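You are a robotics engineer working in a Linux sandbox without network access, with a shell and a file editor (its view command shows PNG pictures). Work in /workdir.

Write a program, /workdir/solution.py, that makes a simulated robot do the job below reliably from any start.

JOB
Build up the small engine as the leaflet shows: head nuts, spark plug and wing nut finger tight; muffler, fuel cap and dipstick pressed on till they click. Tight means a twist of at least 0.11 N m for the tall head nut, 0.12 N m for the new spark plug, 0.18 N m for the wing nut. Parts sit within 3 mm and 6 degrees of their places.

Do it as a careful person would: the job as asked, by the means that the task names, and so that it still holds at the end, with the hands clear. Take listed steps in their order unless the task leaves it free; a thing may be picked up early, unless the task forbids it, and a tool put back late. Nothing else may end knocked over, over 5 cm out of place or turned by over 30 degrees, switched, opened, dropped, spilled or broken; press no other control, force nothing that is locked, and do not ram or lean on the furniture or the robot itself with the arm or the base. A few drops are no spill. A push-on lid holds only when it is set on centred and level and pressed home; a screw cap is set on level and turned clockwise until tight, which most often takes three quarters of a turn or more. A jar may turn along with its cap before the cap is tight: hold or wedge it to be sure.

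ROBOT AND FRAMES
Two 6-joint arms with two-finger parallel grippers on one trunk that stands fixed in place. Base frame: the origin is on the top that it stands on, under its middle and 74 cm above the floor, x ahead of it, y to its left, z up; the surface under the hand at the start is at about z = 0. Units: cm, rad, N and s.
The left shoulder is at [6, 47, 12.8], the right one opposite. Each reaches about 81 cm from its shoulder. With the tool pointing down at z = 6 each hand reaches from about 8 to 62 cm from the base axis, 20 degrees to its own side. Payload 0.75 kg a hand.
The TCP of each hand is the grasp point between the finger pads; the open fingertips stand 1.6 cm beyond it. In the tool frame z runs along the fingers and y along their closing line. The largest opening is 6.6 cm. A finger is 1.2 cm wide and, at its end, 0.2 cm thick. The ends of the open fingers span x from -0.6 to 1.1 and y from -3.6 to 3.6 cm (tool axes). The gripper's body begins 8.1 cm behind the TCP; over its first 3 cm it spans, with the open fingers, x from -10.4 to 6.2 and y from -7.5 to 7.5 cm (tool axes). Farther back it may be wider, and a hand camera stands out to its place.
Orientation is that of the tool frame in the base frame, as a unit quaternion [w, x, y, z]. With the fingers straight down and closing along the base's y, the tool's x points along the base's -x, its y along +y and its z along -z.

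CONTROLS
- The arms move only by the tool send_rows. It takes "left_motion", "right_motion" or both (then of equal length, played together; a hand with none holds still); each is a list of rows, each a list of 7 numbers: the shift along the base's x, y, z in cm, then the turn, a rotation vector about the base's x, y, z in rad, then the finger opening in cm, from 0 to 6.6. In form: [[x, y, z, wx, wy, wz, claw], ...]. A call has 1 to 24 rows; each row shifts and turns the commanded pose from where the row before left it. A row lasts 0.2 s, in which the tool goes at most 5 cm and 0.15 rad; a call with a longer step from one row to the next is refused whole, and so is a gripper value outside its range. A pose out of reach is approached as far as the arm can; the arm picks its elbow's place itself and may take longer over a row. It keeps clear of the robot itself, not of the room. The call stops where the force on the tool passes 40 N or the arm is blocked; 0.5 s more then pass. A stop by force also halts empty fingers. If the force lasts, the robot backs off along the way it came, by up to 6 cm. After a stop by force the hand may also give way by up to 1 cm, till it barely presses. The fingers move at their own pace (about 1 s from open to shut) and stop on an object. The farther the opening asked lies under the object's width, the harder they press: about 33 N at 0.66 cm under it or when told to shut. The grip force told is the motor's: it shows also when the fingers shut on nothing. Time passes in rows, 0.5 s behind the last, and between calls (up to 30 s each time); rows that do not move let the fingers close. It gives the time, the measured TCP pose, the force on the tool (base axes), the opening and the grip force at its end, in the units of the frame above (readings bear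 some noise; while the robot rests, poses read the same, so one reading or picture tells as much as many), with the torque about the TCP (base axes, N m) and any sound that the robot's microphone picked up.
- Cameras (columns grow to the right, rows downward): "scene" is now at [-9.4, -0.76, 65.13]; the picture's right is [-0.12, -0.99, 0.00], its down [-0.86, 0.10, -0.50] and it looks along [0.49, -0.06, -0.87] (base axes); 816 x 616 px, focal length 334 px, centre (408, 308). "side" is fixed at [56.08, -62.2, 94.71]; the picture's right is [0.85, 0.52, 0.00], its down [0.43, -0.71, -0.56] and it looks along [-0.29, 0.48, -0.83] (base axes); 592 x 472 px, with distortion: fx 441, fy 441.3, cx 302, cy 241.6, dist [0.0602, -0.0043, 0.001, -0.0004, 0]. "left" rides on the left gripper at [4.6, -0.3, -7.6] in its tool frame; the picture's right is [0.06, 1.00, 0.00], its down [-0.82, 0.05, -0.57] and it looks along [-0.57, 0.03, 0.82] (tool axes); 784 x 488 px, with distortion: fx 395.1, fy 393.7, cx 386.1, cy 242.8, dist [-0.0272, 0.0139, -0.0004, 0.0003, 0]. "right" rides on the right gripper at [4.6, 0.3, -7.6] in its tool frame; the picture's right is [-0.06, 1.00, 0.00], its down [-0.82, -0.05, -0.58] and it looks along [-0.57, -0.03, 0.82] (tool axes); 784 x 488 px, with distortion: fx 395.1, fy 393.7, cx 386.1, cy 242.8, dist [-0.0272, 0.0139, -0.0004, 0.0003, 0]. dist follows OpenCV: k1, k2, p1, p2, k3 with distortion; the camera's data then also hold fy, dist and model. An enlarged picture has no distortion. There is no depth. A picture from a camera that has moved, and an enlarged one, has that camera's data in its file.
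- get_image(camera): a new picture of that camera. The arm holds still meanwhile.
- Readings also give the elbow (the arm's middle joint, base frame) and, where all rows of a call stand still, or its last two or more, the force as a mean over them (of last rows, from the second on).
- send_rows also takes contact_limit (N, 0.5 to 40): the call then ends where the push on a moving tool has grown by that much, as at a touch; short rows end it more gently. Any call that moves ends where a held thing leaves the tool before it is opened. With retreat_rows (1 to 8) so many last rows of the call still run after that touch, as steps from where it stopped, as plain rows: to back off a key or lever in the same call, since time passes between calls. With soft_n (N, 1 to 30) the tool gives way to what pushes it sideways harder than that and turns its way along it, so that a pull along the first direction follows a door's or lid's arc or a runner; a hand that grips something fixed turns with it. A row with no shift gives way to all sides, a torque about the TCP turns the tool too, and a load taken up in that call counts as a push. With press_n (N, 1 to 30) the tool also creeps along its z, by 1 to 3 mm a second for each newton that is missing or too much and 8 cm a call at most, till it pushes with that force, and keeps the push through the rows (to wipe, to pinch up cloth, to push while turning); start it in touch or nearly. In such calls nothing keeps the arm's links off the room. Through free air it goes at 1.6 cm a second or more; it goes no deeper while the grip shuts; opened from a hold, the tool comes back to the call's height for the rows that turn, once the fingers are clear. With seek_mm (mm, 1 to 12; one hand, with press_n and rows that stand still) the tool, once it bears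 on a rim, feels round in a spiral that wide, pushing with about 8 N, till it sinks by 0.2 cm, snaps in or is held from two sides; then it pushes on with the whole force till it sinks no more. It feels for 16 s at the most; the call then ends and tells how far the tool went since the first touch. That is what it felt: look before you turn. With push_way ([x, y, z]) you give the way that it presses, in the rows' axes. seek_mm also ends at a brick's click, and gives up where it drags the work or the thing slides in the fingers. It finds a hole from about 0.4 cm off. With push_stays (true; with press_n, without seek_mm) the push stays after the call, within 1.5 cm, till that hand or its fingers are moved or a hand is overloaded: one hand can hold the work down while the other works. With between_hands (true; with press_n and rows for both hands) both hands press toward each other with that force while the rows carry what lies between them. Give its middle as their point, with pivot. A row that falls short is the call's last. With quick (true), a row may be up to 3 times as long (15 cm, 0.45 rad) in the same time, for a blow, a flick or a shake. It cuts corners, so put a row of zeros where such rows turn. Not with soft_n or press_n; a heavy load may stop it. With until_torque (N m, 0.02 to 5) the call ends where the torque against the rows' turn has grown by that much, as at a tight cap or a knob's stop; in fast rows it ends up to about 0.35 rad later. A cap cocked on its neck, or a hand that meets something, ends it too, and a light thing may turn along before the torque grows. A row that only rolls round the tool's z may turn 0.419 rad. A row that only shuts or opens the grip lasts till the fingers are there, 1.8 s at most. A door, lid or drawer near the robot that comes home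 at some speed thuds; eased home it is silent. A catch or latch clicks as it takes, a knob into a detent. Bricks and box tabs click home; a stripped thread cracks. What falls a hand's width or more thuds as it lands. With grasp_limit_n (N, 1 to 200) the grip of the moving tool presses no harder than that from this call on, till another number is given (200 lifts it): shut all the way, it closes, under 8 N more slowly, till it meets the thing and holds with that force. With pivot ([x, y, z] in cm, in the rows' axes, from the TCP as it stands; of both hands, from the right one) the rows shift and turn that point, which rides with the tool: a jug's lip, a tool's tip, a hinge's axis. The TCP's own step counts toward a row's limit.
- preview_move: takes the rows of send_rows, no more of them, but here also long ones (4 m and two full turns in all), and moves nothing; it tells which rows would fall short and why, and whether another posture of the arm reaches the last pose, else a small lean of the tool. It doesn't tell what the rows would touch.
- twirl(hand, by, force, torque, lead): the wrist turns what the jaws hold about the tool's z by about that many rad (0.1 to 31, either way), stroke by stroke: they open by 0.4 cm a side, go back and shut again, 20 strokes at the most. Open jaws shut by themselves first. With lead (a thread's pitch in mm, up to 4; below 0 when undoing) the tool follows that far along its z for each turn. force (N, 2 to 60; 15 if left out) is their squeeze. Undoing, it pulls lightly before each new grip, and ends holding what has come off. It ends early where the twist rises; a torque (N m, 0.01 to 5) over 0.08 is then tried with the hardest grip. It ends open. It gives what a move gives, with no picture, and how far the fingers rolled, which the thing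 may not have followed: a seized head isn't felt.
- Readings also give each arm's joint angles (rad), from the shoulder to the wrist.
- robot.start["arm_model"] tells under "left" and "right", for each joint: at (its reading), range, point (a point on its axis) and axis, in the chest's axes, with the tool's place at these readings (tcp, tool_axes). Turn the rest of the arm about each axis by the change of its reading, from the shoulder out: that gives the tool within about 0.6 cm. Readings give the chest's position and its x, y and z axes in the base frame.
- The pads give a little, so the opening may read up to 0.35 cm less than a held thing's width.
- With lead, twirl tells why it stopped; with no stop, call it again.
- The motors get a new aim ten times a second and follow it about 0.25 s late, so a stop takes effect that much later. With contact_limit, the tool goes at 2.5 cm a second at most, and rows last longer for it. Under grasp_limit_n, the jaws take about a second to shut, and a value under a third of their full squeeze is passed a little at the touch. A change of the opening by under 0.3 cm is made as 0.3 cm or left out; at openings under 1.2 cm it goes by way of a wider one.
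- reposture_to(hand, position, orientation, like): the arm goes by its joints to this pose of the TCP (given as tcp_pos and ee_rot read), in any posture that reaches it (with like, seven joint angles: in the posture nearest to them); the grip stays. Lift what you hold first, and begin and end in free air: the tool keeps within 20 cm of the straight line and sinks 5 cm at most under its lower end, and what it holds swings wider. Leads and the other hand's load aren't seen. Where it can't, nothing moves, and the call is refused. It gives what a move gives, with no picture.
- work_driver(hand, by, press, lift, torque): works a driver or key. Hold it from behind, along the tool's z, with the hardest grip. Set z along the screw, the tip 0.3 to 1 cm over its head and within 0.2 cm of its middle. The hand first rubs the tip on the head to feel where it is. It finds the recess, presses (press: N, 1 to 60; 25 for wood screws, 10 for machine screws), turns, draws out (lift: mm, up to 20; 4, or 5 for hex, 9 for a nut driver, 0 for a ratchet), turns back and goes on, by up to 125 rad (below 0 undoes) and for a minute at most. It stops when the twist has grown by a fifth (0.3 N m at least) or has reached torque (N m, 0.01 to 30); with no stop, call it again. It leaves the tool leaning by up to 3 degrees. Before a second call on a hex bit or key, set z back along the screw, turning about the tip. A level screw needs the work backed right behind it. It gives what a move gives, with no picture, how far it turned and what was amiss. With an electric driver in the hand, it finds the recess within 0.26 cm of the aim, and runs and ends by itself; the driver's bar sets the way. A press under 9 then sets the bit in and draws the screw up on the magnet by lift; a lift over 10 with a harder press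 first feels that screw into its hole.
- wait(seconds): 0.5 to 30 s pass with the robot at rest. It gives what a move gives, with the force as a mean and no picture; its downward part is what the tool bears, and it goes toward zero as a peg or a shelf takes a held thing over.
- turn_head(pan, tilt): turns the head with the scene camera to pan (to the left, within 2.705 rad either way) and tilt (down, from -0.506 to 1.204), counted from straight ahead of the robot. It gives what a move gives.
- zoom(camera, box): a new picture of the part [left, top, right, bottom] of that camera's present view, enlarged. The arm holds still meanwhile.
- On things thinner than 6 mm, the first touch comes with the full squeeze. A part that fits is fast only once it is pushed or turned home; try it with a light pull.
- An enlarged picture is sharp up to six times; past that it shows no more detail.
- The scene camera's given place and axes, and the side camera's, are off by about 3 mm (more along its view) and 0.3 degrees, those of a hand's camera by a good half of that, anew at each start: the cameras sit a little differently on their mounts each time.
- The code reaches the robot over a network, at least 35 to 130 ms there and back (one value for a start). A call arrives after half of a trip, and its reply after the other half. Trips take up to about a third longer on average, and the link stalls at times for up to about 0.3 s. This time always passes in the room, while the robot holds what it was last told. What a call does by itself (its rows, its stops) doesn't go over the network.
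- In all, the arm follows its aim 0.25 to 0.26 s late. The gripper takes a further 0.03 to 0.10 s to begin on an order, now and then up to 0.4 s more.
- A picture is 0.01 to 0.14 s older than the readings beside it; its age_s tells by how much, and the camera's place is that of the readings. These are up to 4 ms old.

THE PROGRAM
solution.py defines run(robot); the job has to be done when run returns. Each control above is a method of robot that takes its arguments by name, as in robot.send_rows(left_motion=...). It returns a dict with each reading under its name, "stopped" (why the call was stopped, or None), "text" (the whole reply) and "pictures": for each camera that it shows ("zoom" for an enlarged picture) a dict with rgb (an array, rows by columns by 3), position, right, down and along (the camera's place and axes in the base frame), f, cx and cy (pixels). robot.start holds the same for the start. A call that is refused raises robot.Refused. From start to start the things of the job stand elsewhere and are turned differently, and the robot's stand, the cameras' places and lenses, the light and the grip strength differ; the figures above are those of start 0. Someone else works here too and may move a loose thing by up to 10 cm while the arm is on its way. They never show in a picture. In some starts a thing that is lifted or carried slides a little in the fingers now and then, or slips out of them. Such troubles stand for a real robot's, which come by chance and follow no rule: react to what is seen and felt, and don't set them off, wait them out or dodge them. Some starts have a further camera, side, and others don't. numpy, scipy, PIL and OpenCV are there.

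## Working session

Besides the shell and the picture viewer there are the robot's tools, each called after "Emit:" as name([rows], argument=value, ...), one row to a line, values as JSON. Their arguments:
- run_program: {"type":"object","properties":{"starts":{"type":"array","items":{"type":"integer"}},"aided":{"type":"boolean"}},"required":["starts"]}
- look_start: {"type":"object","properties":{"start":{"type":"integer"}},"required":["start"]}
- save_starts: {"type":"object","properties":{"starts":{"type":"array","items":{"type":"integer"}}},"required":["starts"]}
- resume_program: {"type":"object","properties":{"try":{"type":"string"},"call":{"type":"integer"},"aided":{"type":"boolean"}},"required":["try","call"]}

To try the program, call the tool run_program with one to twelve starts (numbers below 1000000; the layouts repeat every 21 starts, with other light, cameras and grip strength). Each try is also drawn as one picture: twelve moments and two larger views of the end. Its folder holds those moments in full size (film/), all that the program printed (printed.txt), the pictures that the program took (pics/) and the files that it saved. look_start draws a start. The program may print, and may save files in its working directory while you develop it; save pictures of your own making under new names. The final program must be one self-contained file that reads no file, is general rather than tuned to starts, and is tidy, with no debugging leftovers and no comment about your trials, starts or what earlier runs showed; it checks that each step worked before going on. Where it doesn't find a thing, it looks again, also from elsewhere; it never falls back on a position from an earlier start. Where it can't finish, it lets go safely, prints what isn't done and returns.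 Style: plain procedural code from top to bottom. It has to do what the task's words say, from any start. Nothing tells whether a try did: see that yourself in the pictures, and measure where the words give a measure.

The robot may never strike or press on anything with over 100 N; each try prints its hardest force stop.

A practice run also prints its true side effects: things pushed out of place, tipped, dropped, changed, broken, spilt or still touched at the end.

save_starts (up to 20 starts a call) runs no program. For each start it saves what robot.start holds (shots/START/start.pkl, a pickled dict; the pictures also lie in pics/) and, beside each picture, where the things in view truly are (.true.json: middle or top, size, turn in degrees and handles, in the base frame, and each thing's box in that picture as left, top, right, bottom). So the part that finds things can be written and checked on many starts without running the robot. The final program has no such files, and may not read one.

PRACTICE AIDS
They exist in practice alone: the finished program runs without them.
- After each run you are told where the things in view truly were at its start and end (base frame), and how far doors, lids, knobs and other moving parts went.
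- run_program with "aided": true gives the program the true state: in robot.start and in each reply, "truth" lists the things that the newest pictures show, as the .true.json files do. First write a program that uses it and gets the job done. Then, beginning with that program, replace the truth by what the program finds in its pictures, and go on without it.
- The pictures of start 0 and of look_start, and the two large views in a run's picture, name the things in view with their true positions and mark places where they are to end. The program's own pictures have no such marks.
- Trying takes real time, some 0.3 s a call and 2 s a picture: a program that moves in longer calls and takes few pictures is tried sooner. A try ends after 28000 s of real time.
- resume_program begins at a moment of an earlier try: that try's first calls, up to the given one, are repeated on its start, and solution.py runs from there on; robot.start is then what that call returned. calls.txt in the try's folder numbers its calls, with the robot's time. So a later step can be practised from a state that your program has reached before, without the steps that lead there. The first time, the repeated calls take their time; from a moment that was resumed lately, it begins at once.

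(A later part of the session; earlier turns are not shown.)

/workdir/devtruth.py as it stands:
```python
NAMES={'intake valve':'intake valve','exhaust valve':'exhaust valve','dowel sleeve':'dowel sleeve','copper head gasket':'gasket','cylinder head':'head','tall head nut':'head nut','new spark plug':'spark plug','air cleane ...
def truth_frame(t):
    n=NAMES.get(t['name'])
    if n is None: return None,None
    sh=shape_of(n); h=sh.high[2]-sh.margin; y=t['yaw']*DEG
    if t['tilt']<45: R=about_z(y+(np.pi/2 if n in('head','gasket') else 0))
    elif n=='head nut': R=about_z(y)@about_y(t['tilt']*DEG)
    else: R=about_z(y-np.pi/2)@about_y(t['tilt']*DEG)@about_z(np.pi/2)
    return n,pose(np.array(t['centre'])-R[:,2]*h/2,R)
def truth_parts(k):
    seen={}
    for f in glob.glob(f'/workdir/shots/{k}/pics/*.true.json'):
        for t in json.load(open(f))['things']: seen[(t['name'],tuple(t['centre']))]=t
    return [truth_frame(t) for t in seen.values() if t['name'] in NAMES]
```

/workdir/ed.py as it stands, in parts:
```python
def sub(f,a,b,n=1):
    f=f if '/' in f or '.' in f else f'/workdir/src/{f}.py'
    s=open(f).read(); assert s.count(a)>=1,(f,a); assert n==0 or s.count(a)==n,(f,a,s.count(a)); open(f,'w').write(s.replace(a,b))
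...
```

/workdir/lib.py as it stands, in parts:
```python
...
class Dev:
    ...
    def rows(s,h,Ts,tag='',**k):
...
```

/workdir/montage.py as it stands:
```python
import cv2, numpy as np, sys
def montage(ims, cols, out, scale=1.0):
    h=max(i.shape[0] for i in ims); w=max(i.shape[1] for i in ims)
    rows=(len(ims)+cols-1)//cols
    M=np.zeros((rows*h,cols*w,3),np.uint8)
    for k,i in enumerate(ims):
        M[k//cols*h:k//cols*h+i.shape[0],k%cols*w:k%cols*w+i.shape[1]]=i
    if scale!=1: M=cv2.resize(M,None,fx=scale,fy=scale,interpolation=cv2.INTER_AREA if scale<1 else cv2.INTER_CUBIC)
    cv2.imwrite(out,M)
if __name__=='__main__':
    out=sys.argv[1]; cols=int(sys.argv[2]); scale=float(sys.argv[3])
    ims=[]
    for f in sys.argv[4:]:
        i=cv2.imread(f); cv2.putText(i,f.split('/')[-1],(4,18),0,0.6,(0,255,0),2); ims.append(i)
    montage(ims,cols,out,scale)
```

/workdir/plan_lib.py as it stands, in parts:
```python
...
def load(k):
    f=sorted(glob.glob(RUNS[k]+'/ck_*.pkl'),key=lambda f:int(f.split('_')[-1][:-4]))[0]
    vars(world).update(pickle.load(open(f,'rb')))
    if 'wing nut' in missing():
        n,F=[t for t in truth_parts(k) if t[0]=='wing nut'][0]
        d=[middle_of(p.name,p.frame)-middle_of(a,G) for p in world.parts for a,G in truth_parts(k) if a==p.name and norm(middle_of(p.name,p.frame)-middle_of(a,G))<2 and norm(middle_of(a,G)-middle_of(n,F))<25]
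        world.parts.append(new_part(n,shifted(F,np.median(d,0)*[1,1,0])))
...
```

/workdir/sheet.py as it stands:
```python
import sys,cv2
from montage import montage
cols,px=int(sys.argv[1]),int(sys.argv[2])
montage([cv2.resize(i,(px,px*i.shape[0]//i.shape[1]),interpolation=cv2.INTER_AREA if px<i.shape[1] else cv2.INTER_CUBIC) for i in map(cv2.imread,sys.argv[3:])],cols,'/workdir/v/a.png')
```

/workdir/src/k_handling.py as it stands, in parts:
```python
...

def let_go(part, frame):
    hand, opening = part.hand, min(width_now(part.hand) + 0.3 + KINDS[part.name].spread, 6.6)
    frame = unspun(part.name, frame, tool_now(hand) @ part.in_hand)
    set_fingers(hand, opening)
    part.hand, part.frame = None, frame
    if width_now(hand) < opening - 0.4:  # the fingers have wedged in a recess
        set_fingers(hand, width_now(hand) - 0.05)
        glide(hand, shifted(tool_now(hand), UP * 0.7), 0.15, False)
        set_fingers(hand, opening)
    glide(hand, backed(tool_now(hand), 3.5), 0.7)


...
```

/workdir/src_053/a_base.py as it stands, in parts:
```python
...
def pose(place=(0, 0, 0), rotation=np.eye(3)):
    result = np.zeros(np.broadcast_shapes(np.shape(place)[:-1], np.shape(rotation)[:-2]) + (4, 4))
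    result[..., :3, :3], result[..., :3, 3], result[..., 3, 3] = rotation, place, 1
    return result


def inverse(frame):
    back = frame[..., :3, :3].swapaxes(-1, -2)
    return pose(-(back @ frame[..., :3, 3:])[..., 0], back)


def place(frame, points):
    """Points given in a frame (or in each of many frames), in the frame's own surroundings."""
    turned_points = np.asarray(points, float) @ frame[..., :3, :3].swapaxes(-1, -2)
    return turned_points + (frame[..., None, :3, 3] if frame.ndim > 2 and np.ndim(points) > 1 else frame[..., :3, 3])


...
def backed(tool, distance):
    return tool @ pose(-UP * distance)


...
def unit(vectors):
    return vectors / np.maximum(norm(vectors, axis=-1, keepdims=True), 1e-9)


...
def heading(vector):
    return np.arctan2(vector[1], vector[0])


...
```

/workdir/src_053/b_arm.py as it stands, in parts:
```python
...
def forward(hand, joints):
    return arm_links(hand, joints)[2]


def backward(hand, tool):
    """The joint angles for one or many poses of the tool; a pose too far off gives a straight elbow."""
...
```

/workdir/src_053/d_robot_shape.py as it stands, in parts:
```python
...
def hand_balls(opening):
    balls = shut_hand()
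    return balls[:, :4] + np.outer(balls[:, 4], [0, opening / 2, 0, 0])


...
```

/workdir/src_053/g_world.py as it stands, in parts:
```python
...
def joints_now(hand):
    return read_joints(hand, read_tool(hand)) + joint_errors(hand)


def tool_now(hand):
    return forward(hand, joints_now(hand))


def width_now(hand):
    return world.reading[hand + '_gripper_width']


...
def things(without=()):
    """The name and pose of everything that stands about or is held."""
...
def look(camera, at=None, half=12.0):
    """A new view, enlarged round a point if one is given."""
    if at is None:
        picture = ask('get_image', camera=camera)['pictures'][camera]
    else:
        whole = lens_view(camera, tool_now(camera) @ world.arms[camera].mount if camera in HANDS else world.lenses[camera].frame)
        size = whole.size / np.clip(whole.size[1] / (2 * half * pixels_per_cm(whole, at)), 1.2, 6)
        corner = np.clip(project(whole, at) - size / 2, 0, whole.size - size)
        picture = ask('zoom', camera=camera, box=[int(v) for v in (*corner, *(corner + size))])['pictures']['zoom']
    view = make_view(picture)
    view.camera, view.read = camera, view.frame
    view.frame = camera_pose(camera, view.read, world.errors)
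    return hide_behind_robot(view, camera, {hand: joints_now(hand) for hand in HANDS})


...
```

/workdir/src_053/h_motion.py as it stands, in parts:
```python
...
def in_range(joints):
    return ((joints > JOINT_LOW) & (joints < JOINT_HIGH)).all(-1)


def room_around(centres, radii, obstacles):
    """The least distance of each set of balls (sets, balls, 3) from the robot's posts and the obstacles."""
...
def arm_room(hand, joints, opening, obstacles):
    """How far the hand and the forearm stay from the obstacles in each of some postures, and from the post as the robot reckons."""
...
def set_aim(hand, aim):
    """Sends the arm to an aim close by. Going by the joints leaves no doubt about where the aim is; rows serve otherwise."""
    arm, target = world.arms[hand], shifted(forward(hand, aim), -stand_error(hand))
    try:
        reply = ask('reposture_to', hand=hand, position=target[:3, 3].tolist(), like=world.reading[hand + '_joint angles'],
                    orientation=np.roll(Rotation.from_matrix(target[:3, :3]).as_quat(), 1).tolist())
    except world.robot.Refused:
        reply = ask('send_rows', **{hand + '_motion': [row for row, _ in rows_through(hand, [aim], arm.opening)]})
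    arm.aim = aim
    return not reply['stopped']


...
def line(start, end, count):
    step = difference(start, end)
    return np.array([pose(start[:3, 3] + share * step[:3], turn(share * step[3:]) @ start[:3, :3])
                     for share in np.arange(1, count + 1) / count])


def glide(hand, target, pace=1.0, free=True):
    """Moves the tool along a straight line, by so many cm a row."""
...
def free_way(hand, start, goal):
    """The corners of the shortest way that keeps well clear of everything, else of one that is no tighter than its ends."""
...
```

View /workdir/runs/055_start210/film.png

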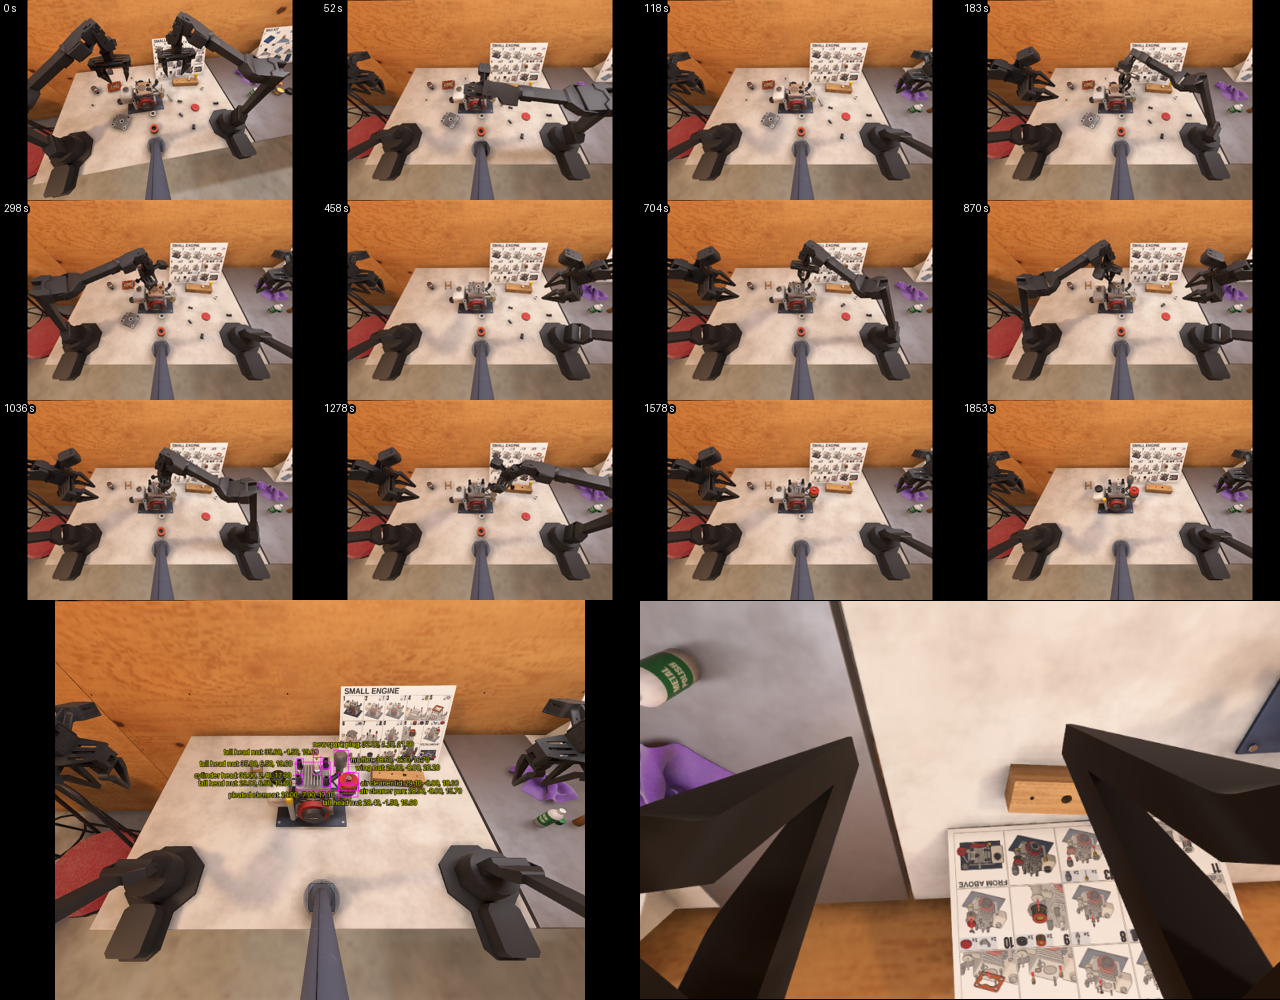

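```bash
cd /workdir && cat rawlog.py; python3 rawlog.py 055_start210 1289 1327 left | cut -c1-250; python3 - <<'E'
import pickle
L=pickle.load(open('/workdir/runs/055_start210/log.pkl','rb'))
for n,name,k,r in L:
    if n in(1295,1297):
        print(n,r['text'][:1500]); print([[round(x,2) for x in row] for row in k['left_motion'][:4]])
E
```

```text
import pickle,sys,numpy as np
np.set_printoptions(precision=2,suppress=True,linewidth=200)
L=pickle.load(open(f'/workdir/runs/{sys.argv[1]}/log.pkl','rb')); a,b=int(sys.argv[2]),int(sys.argv[3]); h=sys.argv[4]
for n,name,k,r in L:
    if a<=n<=b and h+'_tcp_pos' in r:
        m=k.get(h+'_motion'); s=np.array(m)[:,:3].sum(0) if m else ''
        print(n,name[:6],len(m) if m else '',s,'->',r[h+'_tcp_pos'],'q',r[h+'_joint angles'],'F',r[h+'_ft_force'],r[h+'_wrist_torque'],(r['stopped'] or '')[:60],[x for x in r if 'reach' in x or 'hear' in x])
1289 repost   -> [38.1, -5.48, 19.6] q [0.958, 0.517, 0.0, 1.068, 0.246, 0.951, -0.466] F [2.7, -5.9, 2.8] [0.18, 0.07, 0.05]  []
1290 send_r 3 [ 0.08 -0.05  0.29] -> [38.18, -5.55, 19.51] q [0.956, 0.517, 0.0, 1.073, 0.246, 0.937, -0.466] F [5.0, -6.1, 2.2] [0.07, 0.12, 0.04]  []
1291 send_r 6 [-0.48  2.43  3.16] -> [37.66, -3.53, 22.25] q [0.942, 0.429, 0.0, 1.129, 0.25, 0.963, -0.471] F [7.8, -13.7, 2.1] [-0.07, -0.17, 0.11]  []
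1295 send_r 1 [-1.3   0.78  1.1 ] -> [37.62, -3.27, 22.42] q [0.944, 0.412, 0.0, 1.154, 0.243, 0.944, -0.443] F [-3.6, 2.4, -2.4] [-0.01, -0.09, 0.19] stopped in row 1 (left hand): the force on the tool passed i []
1296 repost   -> [37.62, -3.27, 22.42] q [0.942, 0.412, 0.0, 1.154, 0.244, 0.944, -0.445] F [-0.8, -0.5, -1.3] [0.03, 0.03, 0.04]  []
1297 send_r 1 [0.69 1.97 1.01] -> [37.7, -3.11, 22.35] q [0.942, 0.407, 0.0, 1.166, 0.241, 0.934, -0.415] F [-0.9, 1.7, -0.9] [-0.07, 0.04, 0.09] stopped in row 1 (left hand): the force on the tool passed i []
1298 repost   -> [37.7, -3.11, 22.35] q [0.942, 0.407, 0.0, 1.166, 0.241, 0.934, -0.415] F [0.3, -0.4, -1.8] [-0.08, -0.06, 0.09]  []
1299 send_r 1 [0.71 2.05 1.03] -> [37.75, -3.01, 22.29] q [0.942, 0.401, 0.0, 1.176, 0.237, 0.923, -0.387] F [-0.6, 0.3, -0.5] [-0.13, 0.04, 0.13] stopped in row 1 (left hand): the force on the tool passed i []
1300 repost   -> [37.75, -3.01, 22.29] q [0.941, 0.401, 0.0, 1.176, 0.237, 0.925, -0.387] F [0.0, -1.8, -1.6] [-0.13, -0.03, 0.1]  []
1301 send_r 1 [0.7  2.05 1.02] -> [37.83, -2.86, 22.29] q [0.941, 0.393, 0.0, 1.192, 0.236, 0.909, -0.356] F [-0.1, 0.7, 0.2] [0.05, 0.08, 0.04] stopped in row 1 (left hand): the force on the tool passed i []
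1302 repost   -> [37.82, -2.86, 22.28] q [0.941, 0.393, 0.0, 1.192, 0.236, 0.909, -0.356] F [-3.0, 2.9, -4.5] [-0.02, -0.14, 0.17]  []
1303 send_r 1 [0.68 2.04 1.  ] -> [37.85, -2.74, 22.25] q [0.939, 0.387, 0.0, 1.203, 0.237, 0.901, -0.332] F [-0.9, 1.2, -0.4] [-0.07, 0.04, 0.09] stopped in row 1 (left hand): the force on the tool passed i []
1304 repost   -> [37.85, -2.74, 22.24] q [0.939, 0.387, 0.0, 1.203, 0.237, 0.901, -0.332] F [0.0, -0.2, -1.2] [-0.11, -0.11, 0.1]  []
1305 send_r 1 [0.69 2.04 0.99] -> [37.88, -2.66, 22.24] q [0.937, 0.382, 0.0, 1.216, 0.241, 0.888, -0.311] F [-0.8, 2.1, -1.6] [-0.11, -0.01, 0.08] stopped in row 1 (left hand): the force on the tool passed i []
1306 repost   -> [37.88, -2.66, 22.23] q [0.937, 0.382, 0.0, 1.216, 0.241, 0.888, -0.311] F [0.3, -1.2, -1.3] [-0.01, -0.09, 0.03]  []
1307 send_r 1 [0.68 2.03 0.98] -> [37.93, -2.54, 22.19] q [0.935, 0.377, 0.0, 1.227, 0.243, 0.88, -0.284] F [0.7, -0.5, 1.4] [0.04, 0.05, 0.08] stopped in row 1 (left hand): the force on the tool passed i []
1308 repost   -> [37.92, -2.54, 22.18] q [0.935, 0.377, 0.0, 1.227, 0.243, 0.881, -0.284] F [-0.2, -0.7, -1.7] [0.01, -0.03, 0.07]  []
1309 send_r 1 [0.66 2.03 0.98] -> [37.92, -2.44, 22.13] q [0.934, 0.374, 0.0, 1.236, 0.244, 0.873, -0.264] F [-1.0, 0.8, -1.3] [-0.11, 0.11, 0.08] stopped in row 1 (left hand): the force on the tool passed i []
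1310 repost   -> [37.92, -2.44, 22.13] q [0.934, 0.374, 0.0, 1.236, 0.244, 0.873, -0.264] F [2.0, -4.4, 0.8] [0.21, 0.1, 0.02]  []
1311 send_r 1 [0.66 2.02 0.98] -> [37.96, -2.32, 22.11] q [0.932, 0.367, 0.0, 1.248, 0.248, 0.862, -0.243] F [-1.3, 2.2, -1.7] [-0.06, 0.04, 0.08] stopped in row 1 (left hand): the force on the tool passed i []
1312 repost   -> [37.96, -2.32, 22.11] q [0.932, 0.367, 0.0, 1.248, 0.248, 0.862, -0.243] F [3.8, -4.2, 1.5] [0.21, 0.09, 0.02]  []
1313 send_r 1 [0.66 2.02 0.97] -> [38.01, -2.2, 22.09] q [0.93, 0.361, 0.0, 1.258, 0.25, 0.852, -0.218] F [-0.3, -0.4, 0.8] [0.05, 0.07, 0.07] stopped in row 1 (left hand): the force on the tool passed i []
1314 repost   -> [38.0, -2.2, 22.09] q [0.93, 0.361, 0.0, 1.258, 0.25, 0.852, -0.218] F [0.0, -0.7, -1.1] [-0.09, -0.09, 0.17]  []
1315 send_r 1 [0.64 2.01 0.96] -> [38.01, -2.1, 22.05] q [0.93, 0.356, 0.0, 1.271, 0.253, 0.841, -0.197] F [-1.8, 1.4, -0.6] [-0.1, 0.05, 0.13] stopped in row 1 (left hand): the force on the tool passed i []
1316 repost   -> [38.01, -2.1, 22.05] q [0.93, 0.356, 0.0, 1.271, 0.253, 0.841, -0.197] F [3.5, -4.2, 1.4] [0.14, 0.03, 0.0]  []
1317 send_r 1 [0.64 2.01 0.96] -> [38.05, -1.93, 21.98] q [0.929, 0.354, 0.0, 1.274, 0.248, 0.841, -0.168] F [0.7, -1.2, 0.8] [0.04, 0.02, 0.06] stopped in row 1 (left hand): the force on the tool passed i []
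1318 repost   -> [38.05, -1.93, 21.97] q [0.929, 0.354, 0.0, 1.274, 0.248, 0.841, -0.168] F [-0.1, -1.1, -1.0] [-0.06, -0.07, 0.12]  []
1319 send_r 1 [0.64 2.01 0.94] -> [38.06, -1.85, 21.93] q [0.929, 0.351, 0.0, 1.279, 0.244, 0.841, -0.141] F [0.9, -0.1, 0.6] [0.1, 0.05, 0.02] stopped in row 1 (left hand): the force on the tool passed i []
1320 repost   -> [38.06, -1.85, 21.92] q [0.929, 0.351, 0.0, 1.279, 0.244, 0.841, -0.143] F [0.2, -1.6, -1.3] [-0.08, -0.06, 0.08]  []
1321 send_r 1 [0.63 2.   0.94] -> [38.07, -1.73, 21.88] q [0.927, 0.347, 0.0, 1.286, 0.246, 0.836, -0.12] F [0.8, -1.0, 0.4] [0.08, 0.02, -0.02] stopped in row 1 (left hand): the force on the tool passed i []
1322 repost   -> [38.07, -1.73, 21.87] q [0.927, 0.347, 0.0, 1.286, 0.246, 0.836, -0.12] F [1.1, -0.7, -2.1] [-0.11, -0.06, 0.09]  []
1323 send_r 1 [0.63 2.   0.94] -> [38.1, -1.58, 21.81] q [0.925, 0.346, 0.0, 1.292, 0.244, 0.838, -0.091] F [1.1, -2.2, 0.5] [0.11, 0.02, -0.01] stopped in row 1 (left hand): the force on the tool passed i []
1324 repost   -> [38.1, -1.58, 21.81] q [0.925, 0.346, 0.0, 1.292, 0.244, 0.838, -0.091] F [-1.6, 2.8, -3.1] [-0.09, -0.06, 0.08]  []
1325 send_r 1 [0.62 2.   0.95] -> [38.65, -0.17, 22.44] q [0.904, 0.321, 0.0, 1.299, 0.232, 0.869, -0.075] F [8.4, -11.2, 1.6] [-0.21, 0.09, 0.12]  []
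1326 send_r 19 [-19.09  47.08   5.75] -> [19.77, 47.36, 30.03] q [0.017, -0.747, 0.0, 1.941, -0.031, 1.854, -0.019] F [2.6, -0.3, 4.8] [-0.04, -0.16, -0.16]  []
1327 send_r   -> [19.72, 47.41, 30.0] q [0.014, -0.747, 0.0, 1.943, -0.031, 1.855, -0.019] F [2.1, -1.2, 3.4] [-0.06, -0.11, -0.06]  []
1295 time_s: 1815.4
left_tcp_pos: [37.62, -3.27, 22.42]
left_ee_rot: [0.27, 0.575, 0.749, -0.189]
left_ft_force: [-3.6, 2.4, -2.4]
left_wrist_torque: [-0.01, -0.09, 0.19]
left_gripper_width: 5.12
left_grasp_force: 0.0
left_joint angles: [0.944, 0.412, 0.0, 1.154, 0.243, 0.944, -0.443]
left_elbow: [16.29, 32.92, 37.88]
right_tcp_pos: [17.24, -26.63, 33.13]
right_ee_rot: [0.266, -0.5, 0.813, 0.134]
right_ft_force: [1.5, -1.1, -0.6]
right_wrist_torque: [-0.09, 0.02, 0.08]
right_gripper_width: 6.6
right_grasp_force: 0.0
right_joint angles: [1.114, -0.749, 0.0, 1.953, -0.056, 1.337, 0.005]
right_elbow: [-1.1, -61.42, 38.81]
left joints allow a turn about the tool's z of: [2.618, -3.491]
chest position: [-0.0, 0.01, 12.8]
chest axes: [[1.0, 0.0, 0.0], [0.0, 1.0, 0.0], [0.0, 0.0, 1.0]]
head pan, tilt: [-0.002, 0.979]
stops so far: 1, the hardest at 40 N
stopped in row 1 (left hand): the force on the tool passed its limit at 40 N (the readings are from after the stop); the commanded pose is now the measured one
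[[-1.3, 0.78, 1.1, 0.01, 0.0, 0.0, 5.14]]
1297 time_s: 1817.4
left_tcp_pos: [37.7, -3.11, 22.35]
left_ee_rot: [0.27, 0.562, 0.758, -0.192]
left_ft_force: [-0.9, 1.7, -0.9]
left_wrist_torque: [-0.07, 0.04, 0.09]
left_gripper_width: 5.13
left_grasp_force: 0.0
left_joint angles: [0.942, 0.407, 0.0, 1.166, 0.241, 0.934, -0.415]
left_elbow: [16.21, 33.01, 38.01]
right_tcp_pos: [17.24, -26.62, 33.14]
right_ee_rot: [0.266, -0.5, 0.813, 0.134]
right_ft_force: [0.5, -0.8, -1.3]
right_wrist_torque: [-0.01, -0.06, 0.06]
right_gripper_width: 6.6
right_grasp_force: 0.0
right_joint angles: [1.115, -0.749, 0.0, 1.953, -0.056, 1.337, 0.005]
right_elbow: [-1.1, -61.42, 38.81]
left joints allow a turn about the tool's z of: [2.618, -3.491]
chest position: [-0.0, 0.01, 12.8]
chest axes: [[1.0, 0.0001, 0.0], [-0.0001, 1.0, 0.0], [0.0, 0.0, 1.0]]
head pan, tilt: [-0.002, 0.979]
stops so far: 2, the hardest at 40 N
stopped in row 1 (left hand): the force on the tool passed its limit at 40 N (the readings are from after the stop); the commanded pose is now the measured one
[[0.69, 1.97, 1.01, 0.01, 0.01, 0.03, 5.14]]
```

```bash
cd /workdir; P=runs/055_start210/pics; L=$(ls $P | grep png | sort -n | tail -3); echo $L; rm -f v/a.png; python3 sheet.py 3 600 $(for f in $L; do echo $P/$f; done); grep -l "passed its limit" runs/0[3-5]*/log.txt | head -20; for f in $(grep -l "passed its limit" runs/04[4-9]*/log.txt runs/05*/log.txt); do echo $f; grep -m1 -A1 "passed its limit" $f | cut -c1-200; done
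```

```text
1354_left.png 1355_zoom.png 1356_zoom.png
runs/034_start4/log.txt
runs/036_start0/log.txt
runs/040_start1/log.txt
runs/040_start7/log.txt
runs/048_start114/log.txt
runs/055_start210/log.txt
runs/048_start114/log.txt
[178|316s]    ! send_rows stopped=stopped in row 5 (right hand): the force on the tool passed its limit at 40 N (the readings are from after the
[180|318s]   engine right score 0.64 n 285 off [ 0.01 -0.01 -0.01] [-0.1  0.1  0. ] left [ 0.01 -0.   -0.01]
runs/055_start210/log.txt
[1295|1813s]    ! send_rows stopped=stopped in row 1 (left hand): the force on the tool passed its limit at 40 N (the readings are from after the 
[1296|1816s] TROUBLE the arm was held up ['<lambda>:48', 'press_home:402', 'hover_over:345', 'park:276', 'travel:269']
```

View /workdir/v/a.png

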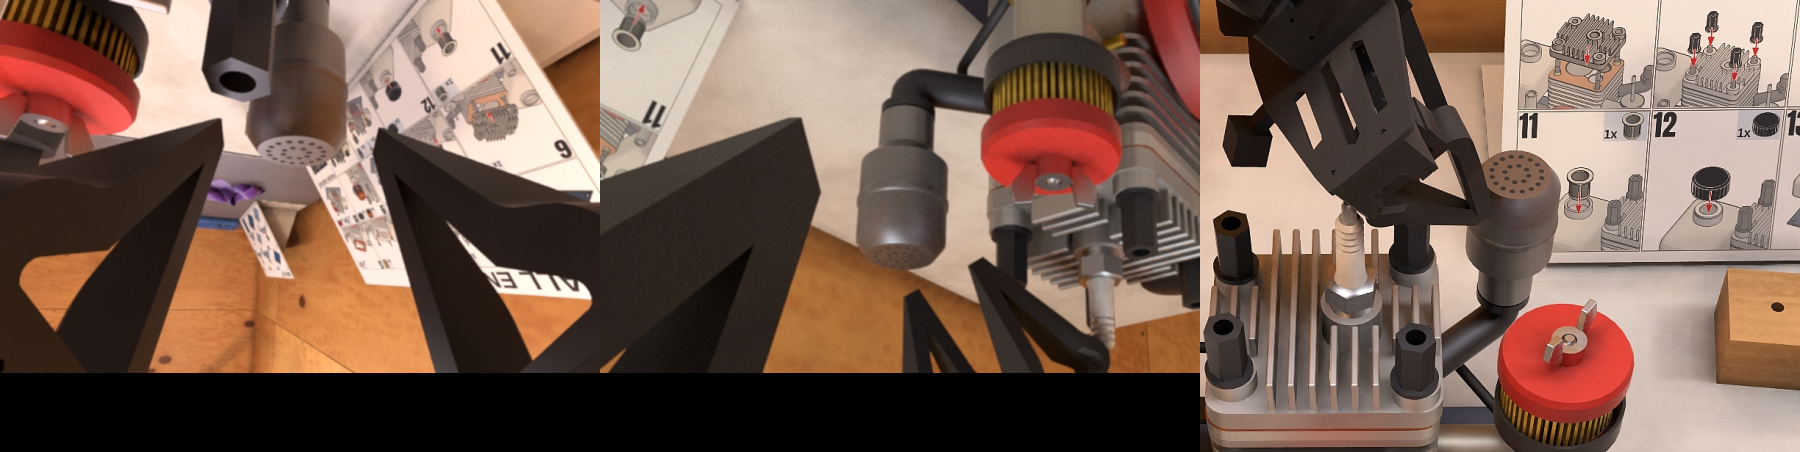

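```bash
cd /workdir && ls runs/055_start210/ck_* | tail -30 | tr '\n' ' '; cat > t_knuckle.py <<'E'
from dev import *
d='runs/055_start210'
vars(world).update(pickle.load(open(d+'/ck_1254.pkl','rb')))
L={n:(name,k,r) for n,name,k,r in pickle.load(open(d+'/log.pkl','rb'))}
p=[p for p in world.parts if p.name=='muffler'][0]; p.frame=world.engine@KINDS['muffler'].seats[0]; p.seated=True
h='left'
def worst(q,op):
    T=forward(h,q); B=hand_balls(op); rows=[]
    for o in things():
        rr=room_around(place(T,B[:,:3])[:,None],B[:,3:],[o]); i=rr.argmin(); rows.append((round(float(rr[i]),2),o[0],B[i].round(1).tolist(),place(T,B[i,:3]).round(1).tolist()))
    return sorted(rows)[:2]
for n in (1290,1291,1295,1297,1301,1311,1323,1325):
    world.reading=L[n][2]; q=joints_now(h); print(n,worst(q,5.14))
world.reading=L[1290][2]; T=tool_now(h)
print([round(float(arm_room(h,backward(h,backed(T,b))[None],5.14,things([p]))[0]),2) for b in np.arange(0,7,.5)])
for n in (1291,1296):
    world.reading=L[n][2]; world.arms[h].opening=6.6; q=joints_now(h)
    goal=REST_POSTURE+np.array([heading(world.engine[:3, 3] - SHOULDER[h]), 0, 0, 0, -0.5, 0])
    way=free_way(h,q,goal); print(forward(h,way)[:,:3,3]); path=np.linspace(way[0],way[1],25)
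    print(arm_room(h,path,6.6,things())); print(arm_room(h,path,5.14,things()))
E
python3 t_knuckle.py; cat src/d_robot_shape.py
```

```text
runs/055_start210/ck_1097.pkl runs/055_start210/ck_1138.pkl runs/055_start210/ck_1188.pkl runs/055_start210/ck_121.pkl runs/055_start210/ck_1254.pkl runs/055_start210/ck_167.pkl runs/055_start210/ck_209.pkl runs/055_start210/ck_245.pkl runs/055_start210/ck_281.pkl runs/055_start210/ck_337.pkl runs/055_start210/ck_422.pkl runs/055_start210/ck_555.pkl runs/055_start210/ck_645.pkl runs/055_start210/ck_684.pkl runs/055_start210/ck_765.pkl runs/055_start210/ck_80.pkl runs/055_start210/ck_849.pkl runs/055_start210/ck_894.pkl runs/055_start210/ck_936.pkl runs/055_start210/ck_975.pkl 1290 [(0.25, 'head nut', [2.0, -3.0, -3.7, 0.4], [34.7, -2.5, 21.2]), (0.44, 'spark plug', [2.0, -5.4, -10.3, 1.0], [31.3, 0.8, 26.4])]
1291 [(-0.51, 'spark plug', [2.8, -4.4, -5.8, 0.4], [32.2, 1.0, 25.1]), (1.11, 'head nut', [1.1, -2.6, 0.0, 0.0], [35.2, -3.3, 21.5])]
1295 [(-0.37, 'spark plug', [2.8, -4.4, -5.8, 0.4], [32.1, 1.1, 25.2]), (1.08, 'head nut', [1.1, -2.6, 0.3, 0.0], [35.2, -3.3, 21.5])]
1297 [(-0.39, 'spark plug', [2.8, -4.4, -5.8, 0.4], [32.1, 1.1, 25.2]), (0.99, 'head nut', [1.1, -2.6, 0.3, 0.0], [35.3, -3.2, 21.5])]
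1301 [(-0.37, 'spark plug', [2.8, -4.4, -5.8, 0.4], [32.0, 1.1, 25.2]), (0.9, 'head nut', [1.1, -2.6, 0.3, 0.0], [35.4, -3.1, 21.5])]
1311 [(-0.29, 'spark plug', [2.8, -4.4, -5.8, 0.4], [32.0, 1.1, 25.3]), (0.73, 'head nut', [1.0, -2.6, 0.7, 0.0], [35.7, -3.2, 21.2])]
1323 [(-0.18, 'spark plug', [2.8, -3.7, -5.4, 0.4], [32.7, 1.3, 25.0]), (0.35, 'head nut', [1.0, -2.6, 0.7, 0.0], [35.9, -2.8, 21.2])]
1325 [(-0.25, 'spark plug', [2.6, -5.0, -4.4, 0.4], [32.5, 1.1, 25.4]), (0.26, 'head nut', [1.0, -2.6, 1.6, 0.0], [36.7, -2.0, 21.1])]
[0.25, 0.29, 0.19, 0.08, -0.13, -0.18, -0.43, -0.48, -0.06, -0.04, 0.05, 0.23, 0.41, 0.58]
[[37.97 -3.43 22.24]
 [17.75 27.06 33.12]]
[-0.5  -0.17  0.48  1.04  1.35  1.86  3.    3.    3.    3.    3.    3.    3.    3.    3.    3.    3.    3.    3.    3.    3.    3.    3.    3.    3.  ]
[-0.51 -0.29  0.41  0.71  0.81  1.23  2.66  3.    3.    3.    3.    3.    3.    3.    3.    3.    3.    3.    3.    3.    3.    3.    3.    3.    3.  ]
[[37.93 -3.16 22.4 ]
 [17.75 27.06 33.12]]
[-0.51  0.03  0.5   1.05  1.31  1.89  3.    3.    3.    3.    3.    3.    3.    3.    3.    3.    3.    3.    3.    3.    3.    3.    3.    3.    3.  ]
[-0.37 -0.17  0.4   0.72  0.74  1.29  2.76  3.    3.    3.    3.    3.    3.    3.    3.    3.    3.    3.    3.    3.    3.    3.    3.    3.    3.  ]
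# ---------------------------------------------------------------- the hand's shape (tool frame)

TIP = 1.6
FINGER_SECTIONS = [  # z, x from, x to, inner y, outer y, when shut
    (1.65, -0.55, 1.0, 0.0, 0.2), (-0.2, -1.0, 1.1, 0.05, 0.95), (-3.7, -2.0, 1.95, 0.4, 2.35),
    (-4.6, -2.3, 2.75, 0.45, 2.5), (-5.8, -2.6, 2.75, 0.45, 2.55), (-8.2, -2.0, 2.0, 0.45, 2.55)]
HAND_BLOCKS = [  # rail, motor, camera, bracket
    list(product((-2.0, 2.0), (-7.5, 7.5), (-8.0, -11.2))),
    list(product((-3.6, 2.9), (-2.4, 2.4), (-9.2, -21.0))),
    [(x, y, z) for x, z in ((5.0, -7.2), (6.2, -8.7), (4.8, -9.7), (2.0, -9.3), (2.0, -8.4)) for y in (-1.3, 1.3)],
    [(x, y, z) for x, z in ((-9.6, -9.9), (-10.6, -12.6), (-6.6, -14.2), (-3.4, -13.4), (-3.4, -11.4))
     for y in (-2.8, 2.8)]]


def hand_pieces(opening):
    """The corners of the convex pieces that the hand is made of."""
    rings = [[(x, y + opening / 2, z) for x in (x0, x1) for y in (y0, y1)] for z, x0, x1, y0, y1 in FINGER_SECTIONS]
    finger = [np.vstack(rings[:2]), np.vstack(rings[1:3]), np.vstack(rings[2:])]
    return [piece * [1, side, 1] for piece in finger for side in (-1, 1)] + [np.array(b) for b in HAND_BLOCKS]


def hull_planes(corners, margin):
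    return np.unique(ConvexHull(corners).equations.round(6), axis=0) - [0, 0, 0, margin]


def skin(corners, pitch):
    """Points all over a convex piece."""
    points = [corners]
    for triangle in corners[ConvexHull(corners).simplices]:
        count = int(np.ceil(norm(triangle - np.roll(triangle, 1, 0), axis=1).max() / pitch))
        points.append([(i, j, count - i - j) for i in range(count + 1) for j in range(count + 1 - i)] @ triangle / count)
    points = np.vstack(points)
    return np.vstack([corners, points[np.unique(np.round(points / pitch), axis=0, return_index=True)[1]]])


@lru_cache(None)
def shut_hand():
    """Balls (x, y, z, radius) that cover the shut hand, and the side to which each moves as it opens."""
    balls = []
    for piece, pitch, side in zip(hand_pieces(0), np.repeat([0.35, 0.6, 1.0, 2.2, 2.2], 2), [-1, 1] * 3 + [0] * 4):
        points = skin(piece, pitch)
        radii = np.interp(-points[:, 2], [0.5, 4], [0, 0.45]) if side else np.ones(len(points))
        balls.append(np.c_[points, radii, np.full(len(points), side)])
    return np.vstack(balls)


def hand_balls(opening):
    balls = shut_hand()
    return balls[:, :4] + np.outer(balls[:, 4], [0, opening / 2, 0, 0])


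def link_corners(start, end, half):
    """A box round one of the arm's links."""
    return place(along(end - start, start), list(product((-half, half), (-half, half), (-half, norm(end - start) + half))))


POSTS = [((0, 0), 2.6, 70), ((0, 0), 5.5, 5)] + \
    [(SHOULDER[hand][:2], half, top) for hand in HANDS for half, top in ((10.15, 0.85), (6.6, 17))]  # octagons
POST_CORNERS = [np.array([(*corner, z) for corner in polygon(1.083 * half + 0.3, 8, at, np.pi / 8) for z in (0, top)])
                for at, half, top in POSTS]
```

```bash
cd /workdir && cat > t_retreat.py <<'E'
from dev import *
from multiprocessing import Pool
def cases(d):
    L=pickle.load(open(d+'/log.pkl','rb')); by={n:(name,k,r) for n,name,k,r in L}
    cks=sorted(int(f.split('_')[-1][:-4]) for f in glob.glob(d+'/ck_*.pkl'))
    for f in sorted(glob.glob(d+'/views/*_set_*.pkl')):
        n=int(f.split('/')[-1][:4]); 
        if n-4 not in by or by[n-3][0]!='send_rows' or by[n-4][0]!='send_rows': continue
        k=by[n-3][1]; h=[a[:-7] for a in k if 'motion' in a][0]
        if h+'_motion' not in by[n-4][1] or len(by[n-4][1][h+'_motion'])!=3 or len(k[h+'_motion'])!=6: continue
        D=pickle.load(open(f,'rb')); vars(world).update(pickle.load(open(f'{d}/ck_{max(c for c in cks if c<n)}.pkl','rb')))
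        world.reading=by[n-4][2]
        obs=D['things']; i=min((j for j,o in enumerate(obs) if o[0]==D['name']),key=lambda j:norm(obs[j][1]-D['frame']))
        yield n,h,D['name'],obs[:i]+obs[i+1:],obs[i],by[n-3][2]
def one(d):
    out=[]
    for n,h,name,others,own,after in cases(d):
        T=tool_now(h); r=arm_room(h,backward(h,line(T,backed(T,3.5),8)),width_now(h),others)
        out.append((round(float(r.min()),2),d[5:],n,name,h,r.round(2).tolist(),after[h+'_ft_force']))
    return out
if __name__=='__main__':
    with Pool(6) as P: R=sum(P.map(one,sorted(glob.glob('runs/048_*')+glob.glob('runs/050_*')+glob.glob('runs/055_*'))),[])
    R.sort(); print(len(R))
    for r in R[:22]: print(*r)
E
python3 t_retreat.py; awk '{printf "%s:%s:%s ", $1,$2,$4} END {print ""}' runs/054_start230/calls.txt | sed 's/send_rows/r/g; s/get_image/img/g; s/reposture_to/P/g' | grep -o -E "([0-9.:]+[a-zA-Z_]+ ){5}[0-9.:]+zoom [0-9.:]+r [0-9.:]+P [0-9.:]+r [0-9.:]+r " | head
```

```text
358
-2.39 055_start224 1015 wing nut right [0.53, 0.63, 0.72, 0.82, 0.12, -0.72, -1.56, -2.39] [0.9, -9.5, 1.4]
-0.48 055_start210 1294 muffler left [0.31, 0.2, 0.19, -0.06, -0.19, -0.22, -0.46, -0.48] [7.8, -13.7, 2.1]
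-0.47 055_start230 1298 muffler left [0.31, 0.3, 0.08, -0.06, -0.11, -0.35, -0.47, -0.14] [7.5, -17.2, 3.8]
-0.42 050_start125 1424 muffler left [0.4, 0.37, 0.17, 0.01, -0.02, -0.23, -0.42, -0.18] [7.9, -16.6, 3.5]
-0.39 050_start121 785 head nut right [1.14, 1.25, 1.37, 1.5, 1.42, 1.07, 0.36, -0.39] [0.6, -13.1, -0.9]
-0.16 050_start116 1351 muffler left [0.62, 0.66, 0.59, 0.41, 0.24, 0.21, 0.02, -0.16] [9.5, -13.9, 3.6]
-0.15 048_start112 1375 muffler left [0.57, 0.65, 0.57, 0.5, 0.29, 0.2, 0.08, -0.15] [9.7, -15.2, 3.5]
0.06 050_start123 119 intake valve right [0.06, 0.15, 0.24, 0.39, 0.52, 0.7, 0.79, 0.92] [-15.9, -14.3, -5.1]
0.12 050_start122 1388 muffler left [0.7, 0.83, 0.87, 0.66, 0.52, 0.49, 0.26, 0.12] [10.0, -15.9, 3.5]
0.14 048_start107 472 head nut right [1.39, 1.54, 1.72, 1.87, 2.04, 1.55, 0.84, 0.14] [0.4, 4.1, -4.2]
0.14 050_start117 1292 muffler left [0.76, 0.87, 0.89, 0.69, 0.56, 0.49, 0.26, 0.14] [7.6, -13.9, 2.2]
0.17 050_start118 165 intake valve right [0.17, 0.29, 0.4, 0.55, 0.68, 0.89, 0.95, 1.09] [-16.2, -14.3, -6.0]
0.2 048_start107 1340 muffler left [0.87, 0.98, 0.92, 0.71, 0.63, 0.5, 0.29, 0.2] [8.6, -14.6, 2.8]
0.21 050_start124 1236 dipstick right [0.62, 0.8, 1.0, 1.11, 1.03, 0.75, 0.48, 0.21] [1.0, 17.1, 0.7]
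0.23 050_start121 262 dowel sleeve left [0.23, 0.28, 0.3, 0.31, 0.33, 0.34, 0.36, 0.51] [-8.2, 13.0, -6.8]
0.27 050_start119 181 dowel sleeve left [0.27, 0.34, 0.35, 0.36, 0.37, 0.39, 0.4, 0.54] [0.7, 0.2, -5.9]
0.27 055_start225 284 gasket left [0.27, 0.67, 1.09, 1.52, 1.95, 2.38, 2.48, 2.5] [0.9, -1.3, -4.7]
0.28 048_start112 955 pan left [0.28, 0.46, 0.71, 1.02, 1.33, 1.51, 1.75, 1.98] [0.2, -0.5, -6.9]
0.3 055_start225 757 head nut right [0.3, 0.33, 0.39, 0.4, 0.6, 0.96, 1.38, 1.23] [2.0, -5.9, 0.7]
0.31 048_start109 152 exhaust valve right [0.31, 0.47, 0.59, 0.74, 0.93, 1.05, 1.21, 1.32] [5.8, 15.0, 2.4]
0.31 048_start115 228 dowel sleeve right [0.31, 0.39, 0.4, 0.41, 0.42, 0.43, 0.46, 0.61] [-8.8, -18.6, -7.0]
0.31 048_start115 332 gasket left [0.31, 0.7, 1.1, 1.52, 1.77, 1.82, 1.84, 1.86] [-0.8, 0.7, -6.7]
1128:1542.1:zoom 1129:1542.3:zoom 1130:1544.6:r 1131:1544.7:img 1132:1544.8:zoom 1133:1545.0:zoom 1134:1546.8:r 1135:1547.7:P 1136:1550.2:r 1137:1552.7:r 
1230:1660.8:r 1231:1662.1:r 1232:1663.9:r 1233:1663.9:img 1234:1664.0:zoom 1235:1664.2:zoom 1236:1666.1:r 1237:1666.8:P 1238:1667.6:r 1239:1673.0:r 
```

```bash
cd /workdir && python3 - <<'E'
from ed import *
sub('src/k_handling.py',"""def let_go(part, frame):""","""def way_back(hand, distance):
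    \"\"\"Where the open fingers go from a part: straight back, or aslant if that keeps them off something.\"\"\"
    tool, options = tool_now(hand), []
    for ahead, aside in product((0, -0.4, 0.4, -1, 1), (0, -0.15, 0.15)):
        end = tool @ pose(distance * unit(np.array([ahead, aside, -1])))
        path = backward(hand, line(tool, end, 8))
        tight = (0.2 - arm_room(hand, path, width_now(hand), things())).clip(0).sum() + (~in_range(path)).sum()
        options.append((tight + 0.4 * abs(ahead) + 2 * abs(aside) + 10 * (end[2, 3] < tool[2, 3] - 0.5), end))
    return min(options, key=lambda option: option[0])[1]


def let_go(part, frame):""")
sub('src/k_handling.py',"""    glide(hand, backed(tool_now(hand), 3.5), 0.7)""","""    glide(hand, way_back(hand, 3.5), 0.7)""")
E
cat > t_retreat2.py <<'E'
from t_retreat import *
import dev
def one(d):
    out=[]
    for n,h,name,others,own,after in cases(d):
        dev.things=lambda without=(): others+[own]
        T=tool_now(h); E=way_back(h,3.5); a=(inverse(T)@E)[:3,3]
        R=lambda E,o: arm_room(h,backward(h,line(T,E,8)),width_now(h),o).round(2)
        out.append((norm(a[:2])>0.01,d[5:],n,name,h,a,'straight',R(backed(T,3.5),others).min(),R(backed(T,3.5),[own]).min(),'new',R(E,others).min(),R(E,[own]).min()))
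    return out
with Pool(6) as P: R=sum(P.map(one,sorted(glob.glob('runs/048_*')+glob.glob('runs/050_*')+glob.glob('runs/055_*'))),[])
for r in R:
    if r[0] or r[-2]<0.1: print(*r[1:])
E
python3 t_retreat2.py
```

```text
048_start111 700 head nut right [ 1.3   0.   -3.25] straight 0.97 0.39 new 0.96 0.39
048_start112 1375 muffler left [-1.3   0.   -3.25] straight -0.15 0.34 new 0.65 0.34
050_start116 1351 muffler left [-1.3   0.   -3.25] straight -0.16 0.26 new 0.7 0.26
050_start117 125 intake valve right [ 1.3   0.   -3.25] straight 0.72 1.38 new 0.59 1.45
050_start120 119 intake valve right [-2.47  0.   -2.47] straight 0.92 1.34 new 0.63 1.41
050_start121 785 head nut right [ 1.3   0.   -3.25] straight -0.39 -0.39 new 0.63 0.45
050_start123 119 intake valve right [ 0.   0.  -3.5] straight 0.06 0.6 new 0.06 0.6
050_start125 1424 muffler left [-1.3  -0.   -3.25] straight -0.42 0.48 new 0.55 0.48
055_start210 1294 muffler left [-1.3   0.   -3.25] straight -0.48 0.45 new 0.39 0.45
055_start220 345 head left [-0.   -0.52 -3.46] straight 0.36 0.02 new 0.34 0.08
055_start224 1015 wing nut right [ 2.46 -0.37 -2.46] straight -2.39 -2.39 new -0.79 -0.79
055_start225 116 intake valve right [-1.3  -0.   -3.25] straight 0.76 1.47 new 0.64 1.55
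055_start230 1298 muffler left [-1.3   0.   -3.25] straight -0.47 0.49 new 0.46 0.49
```

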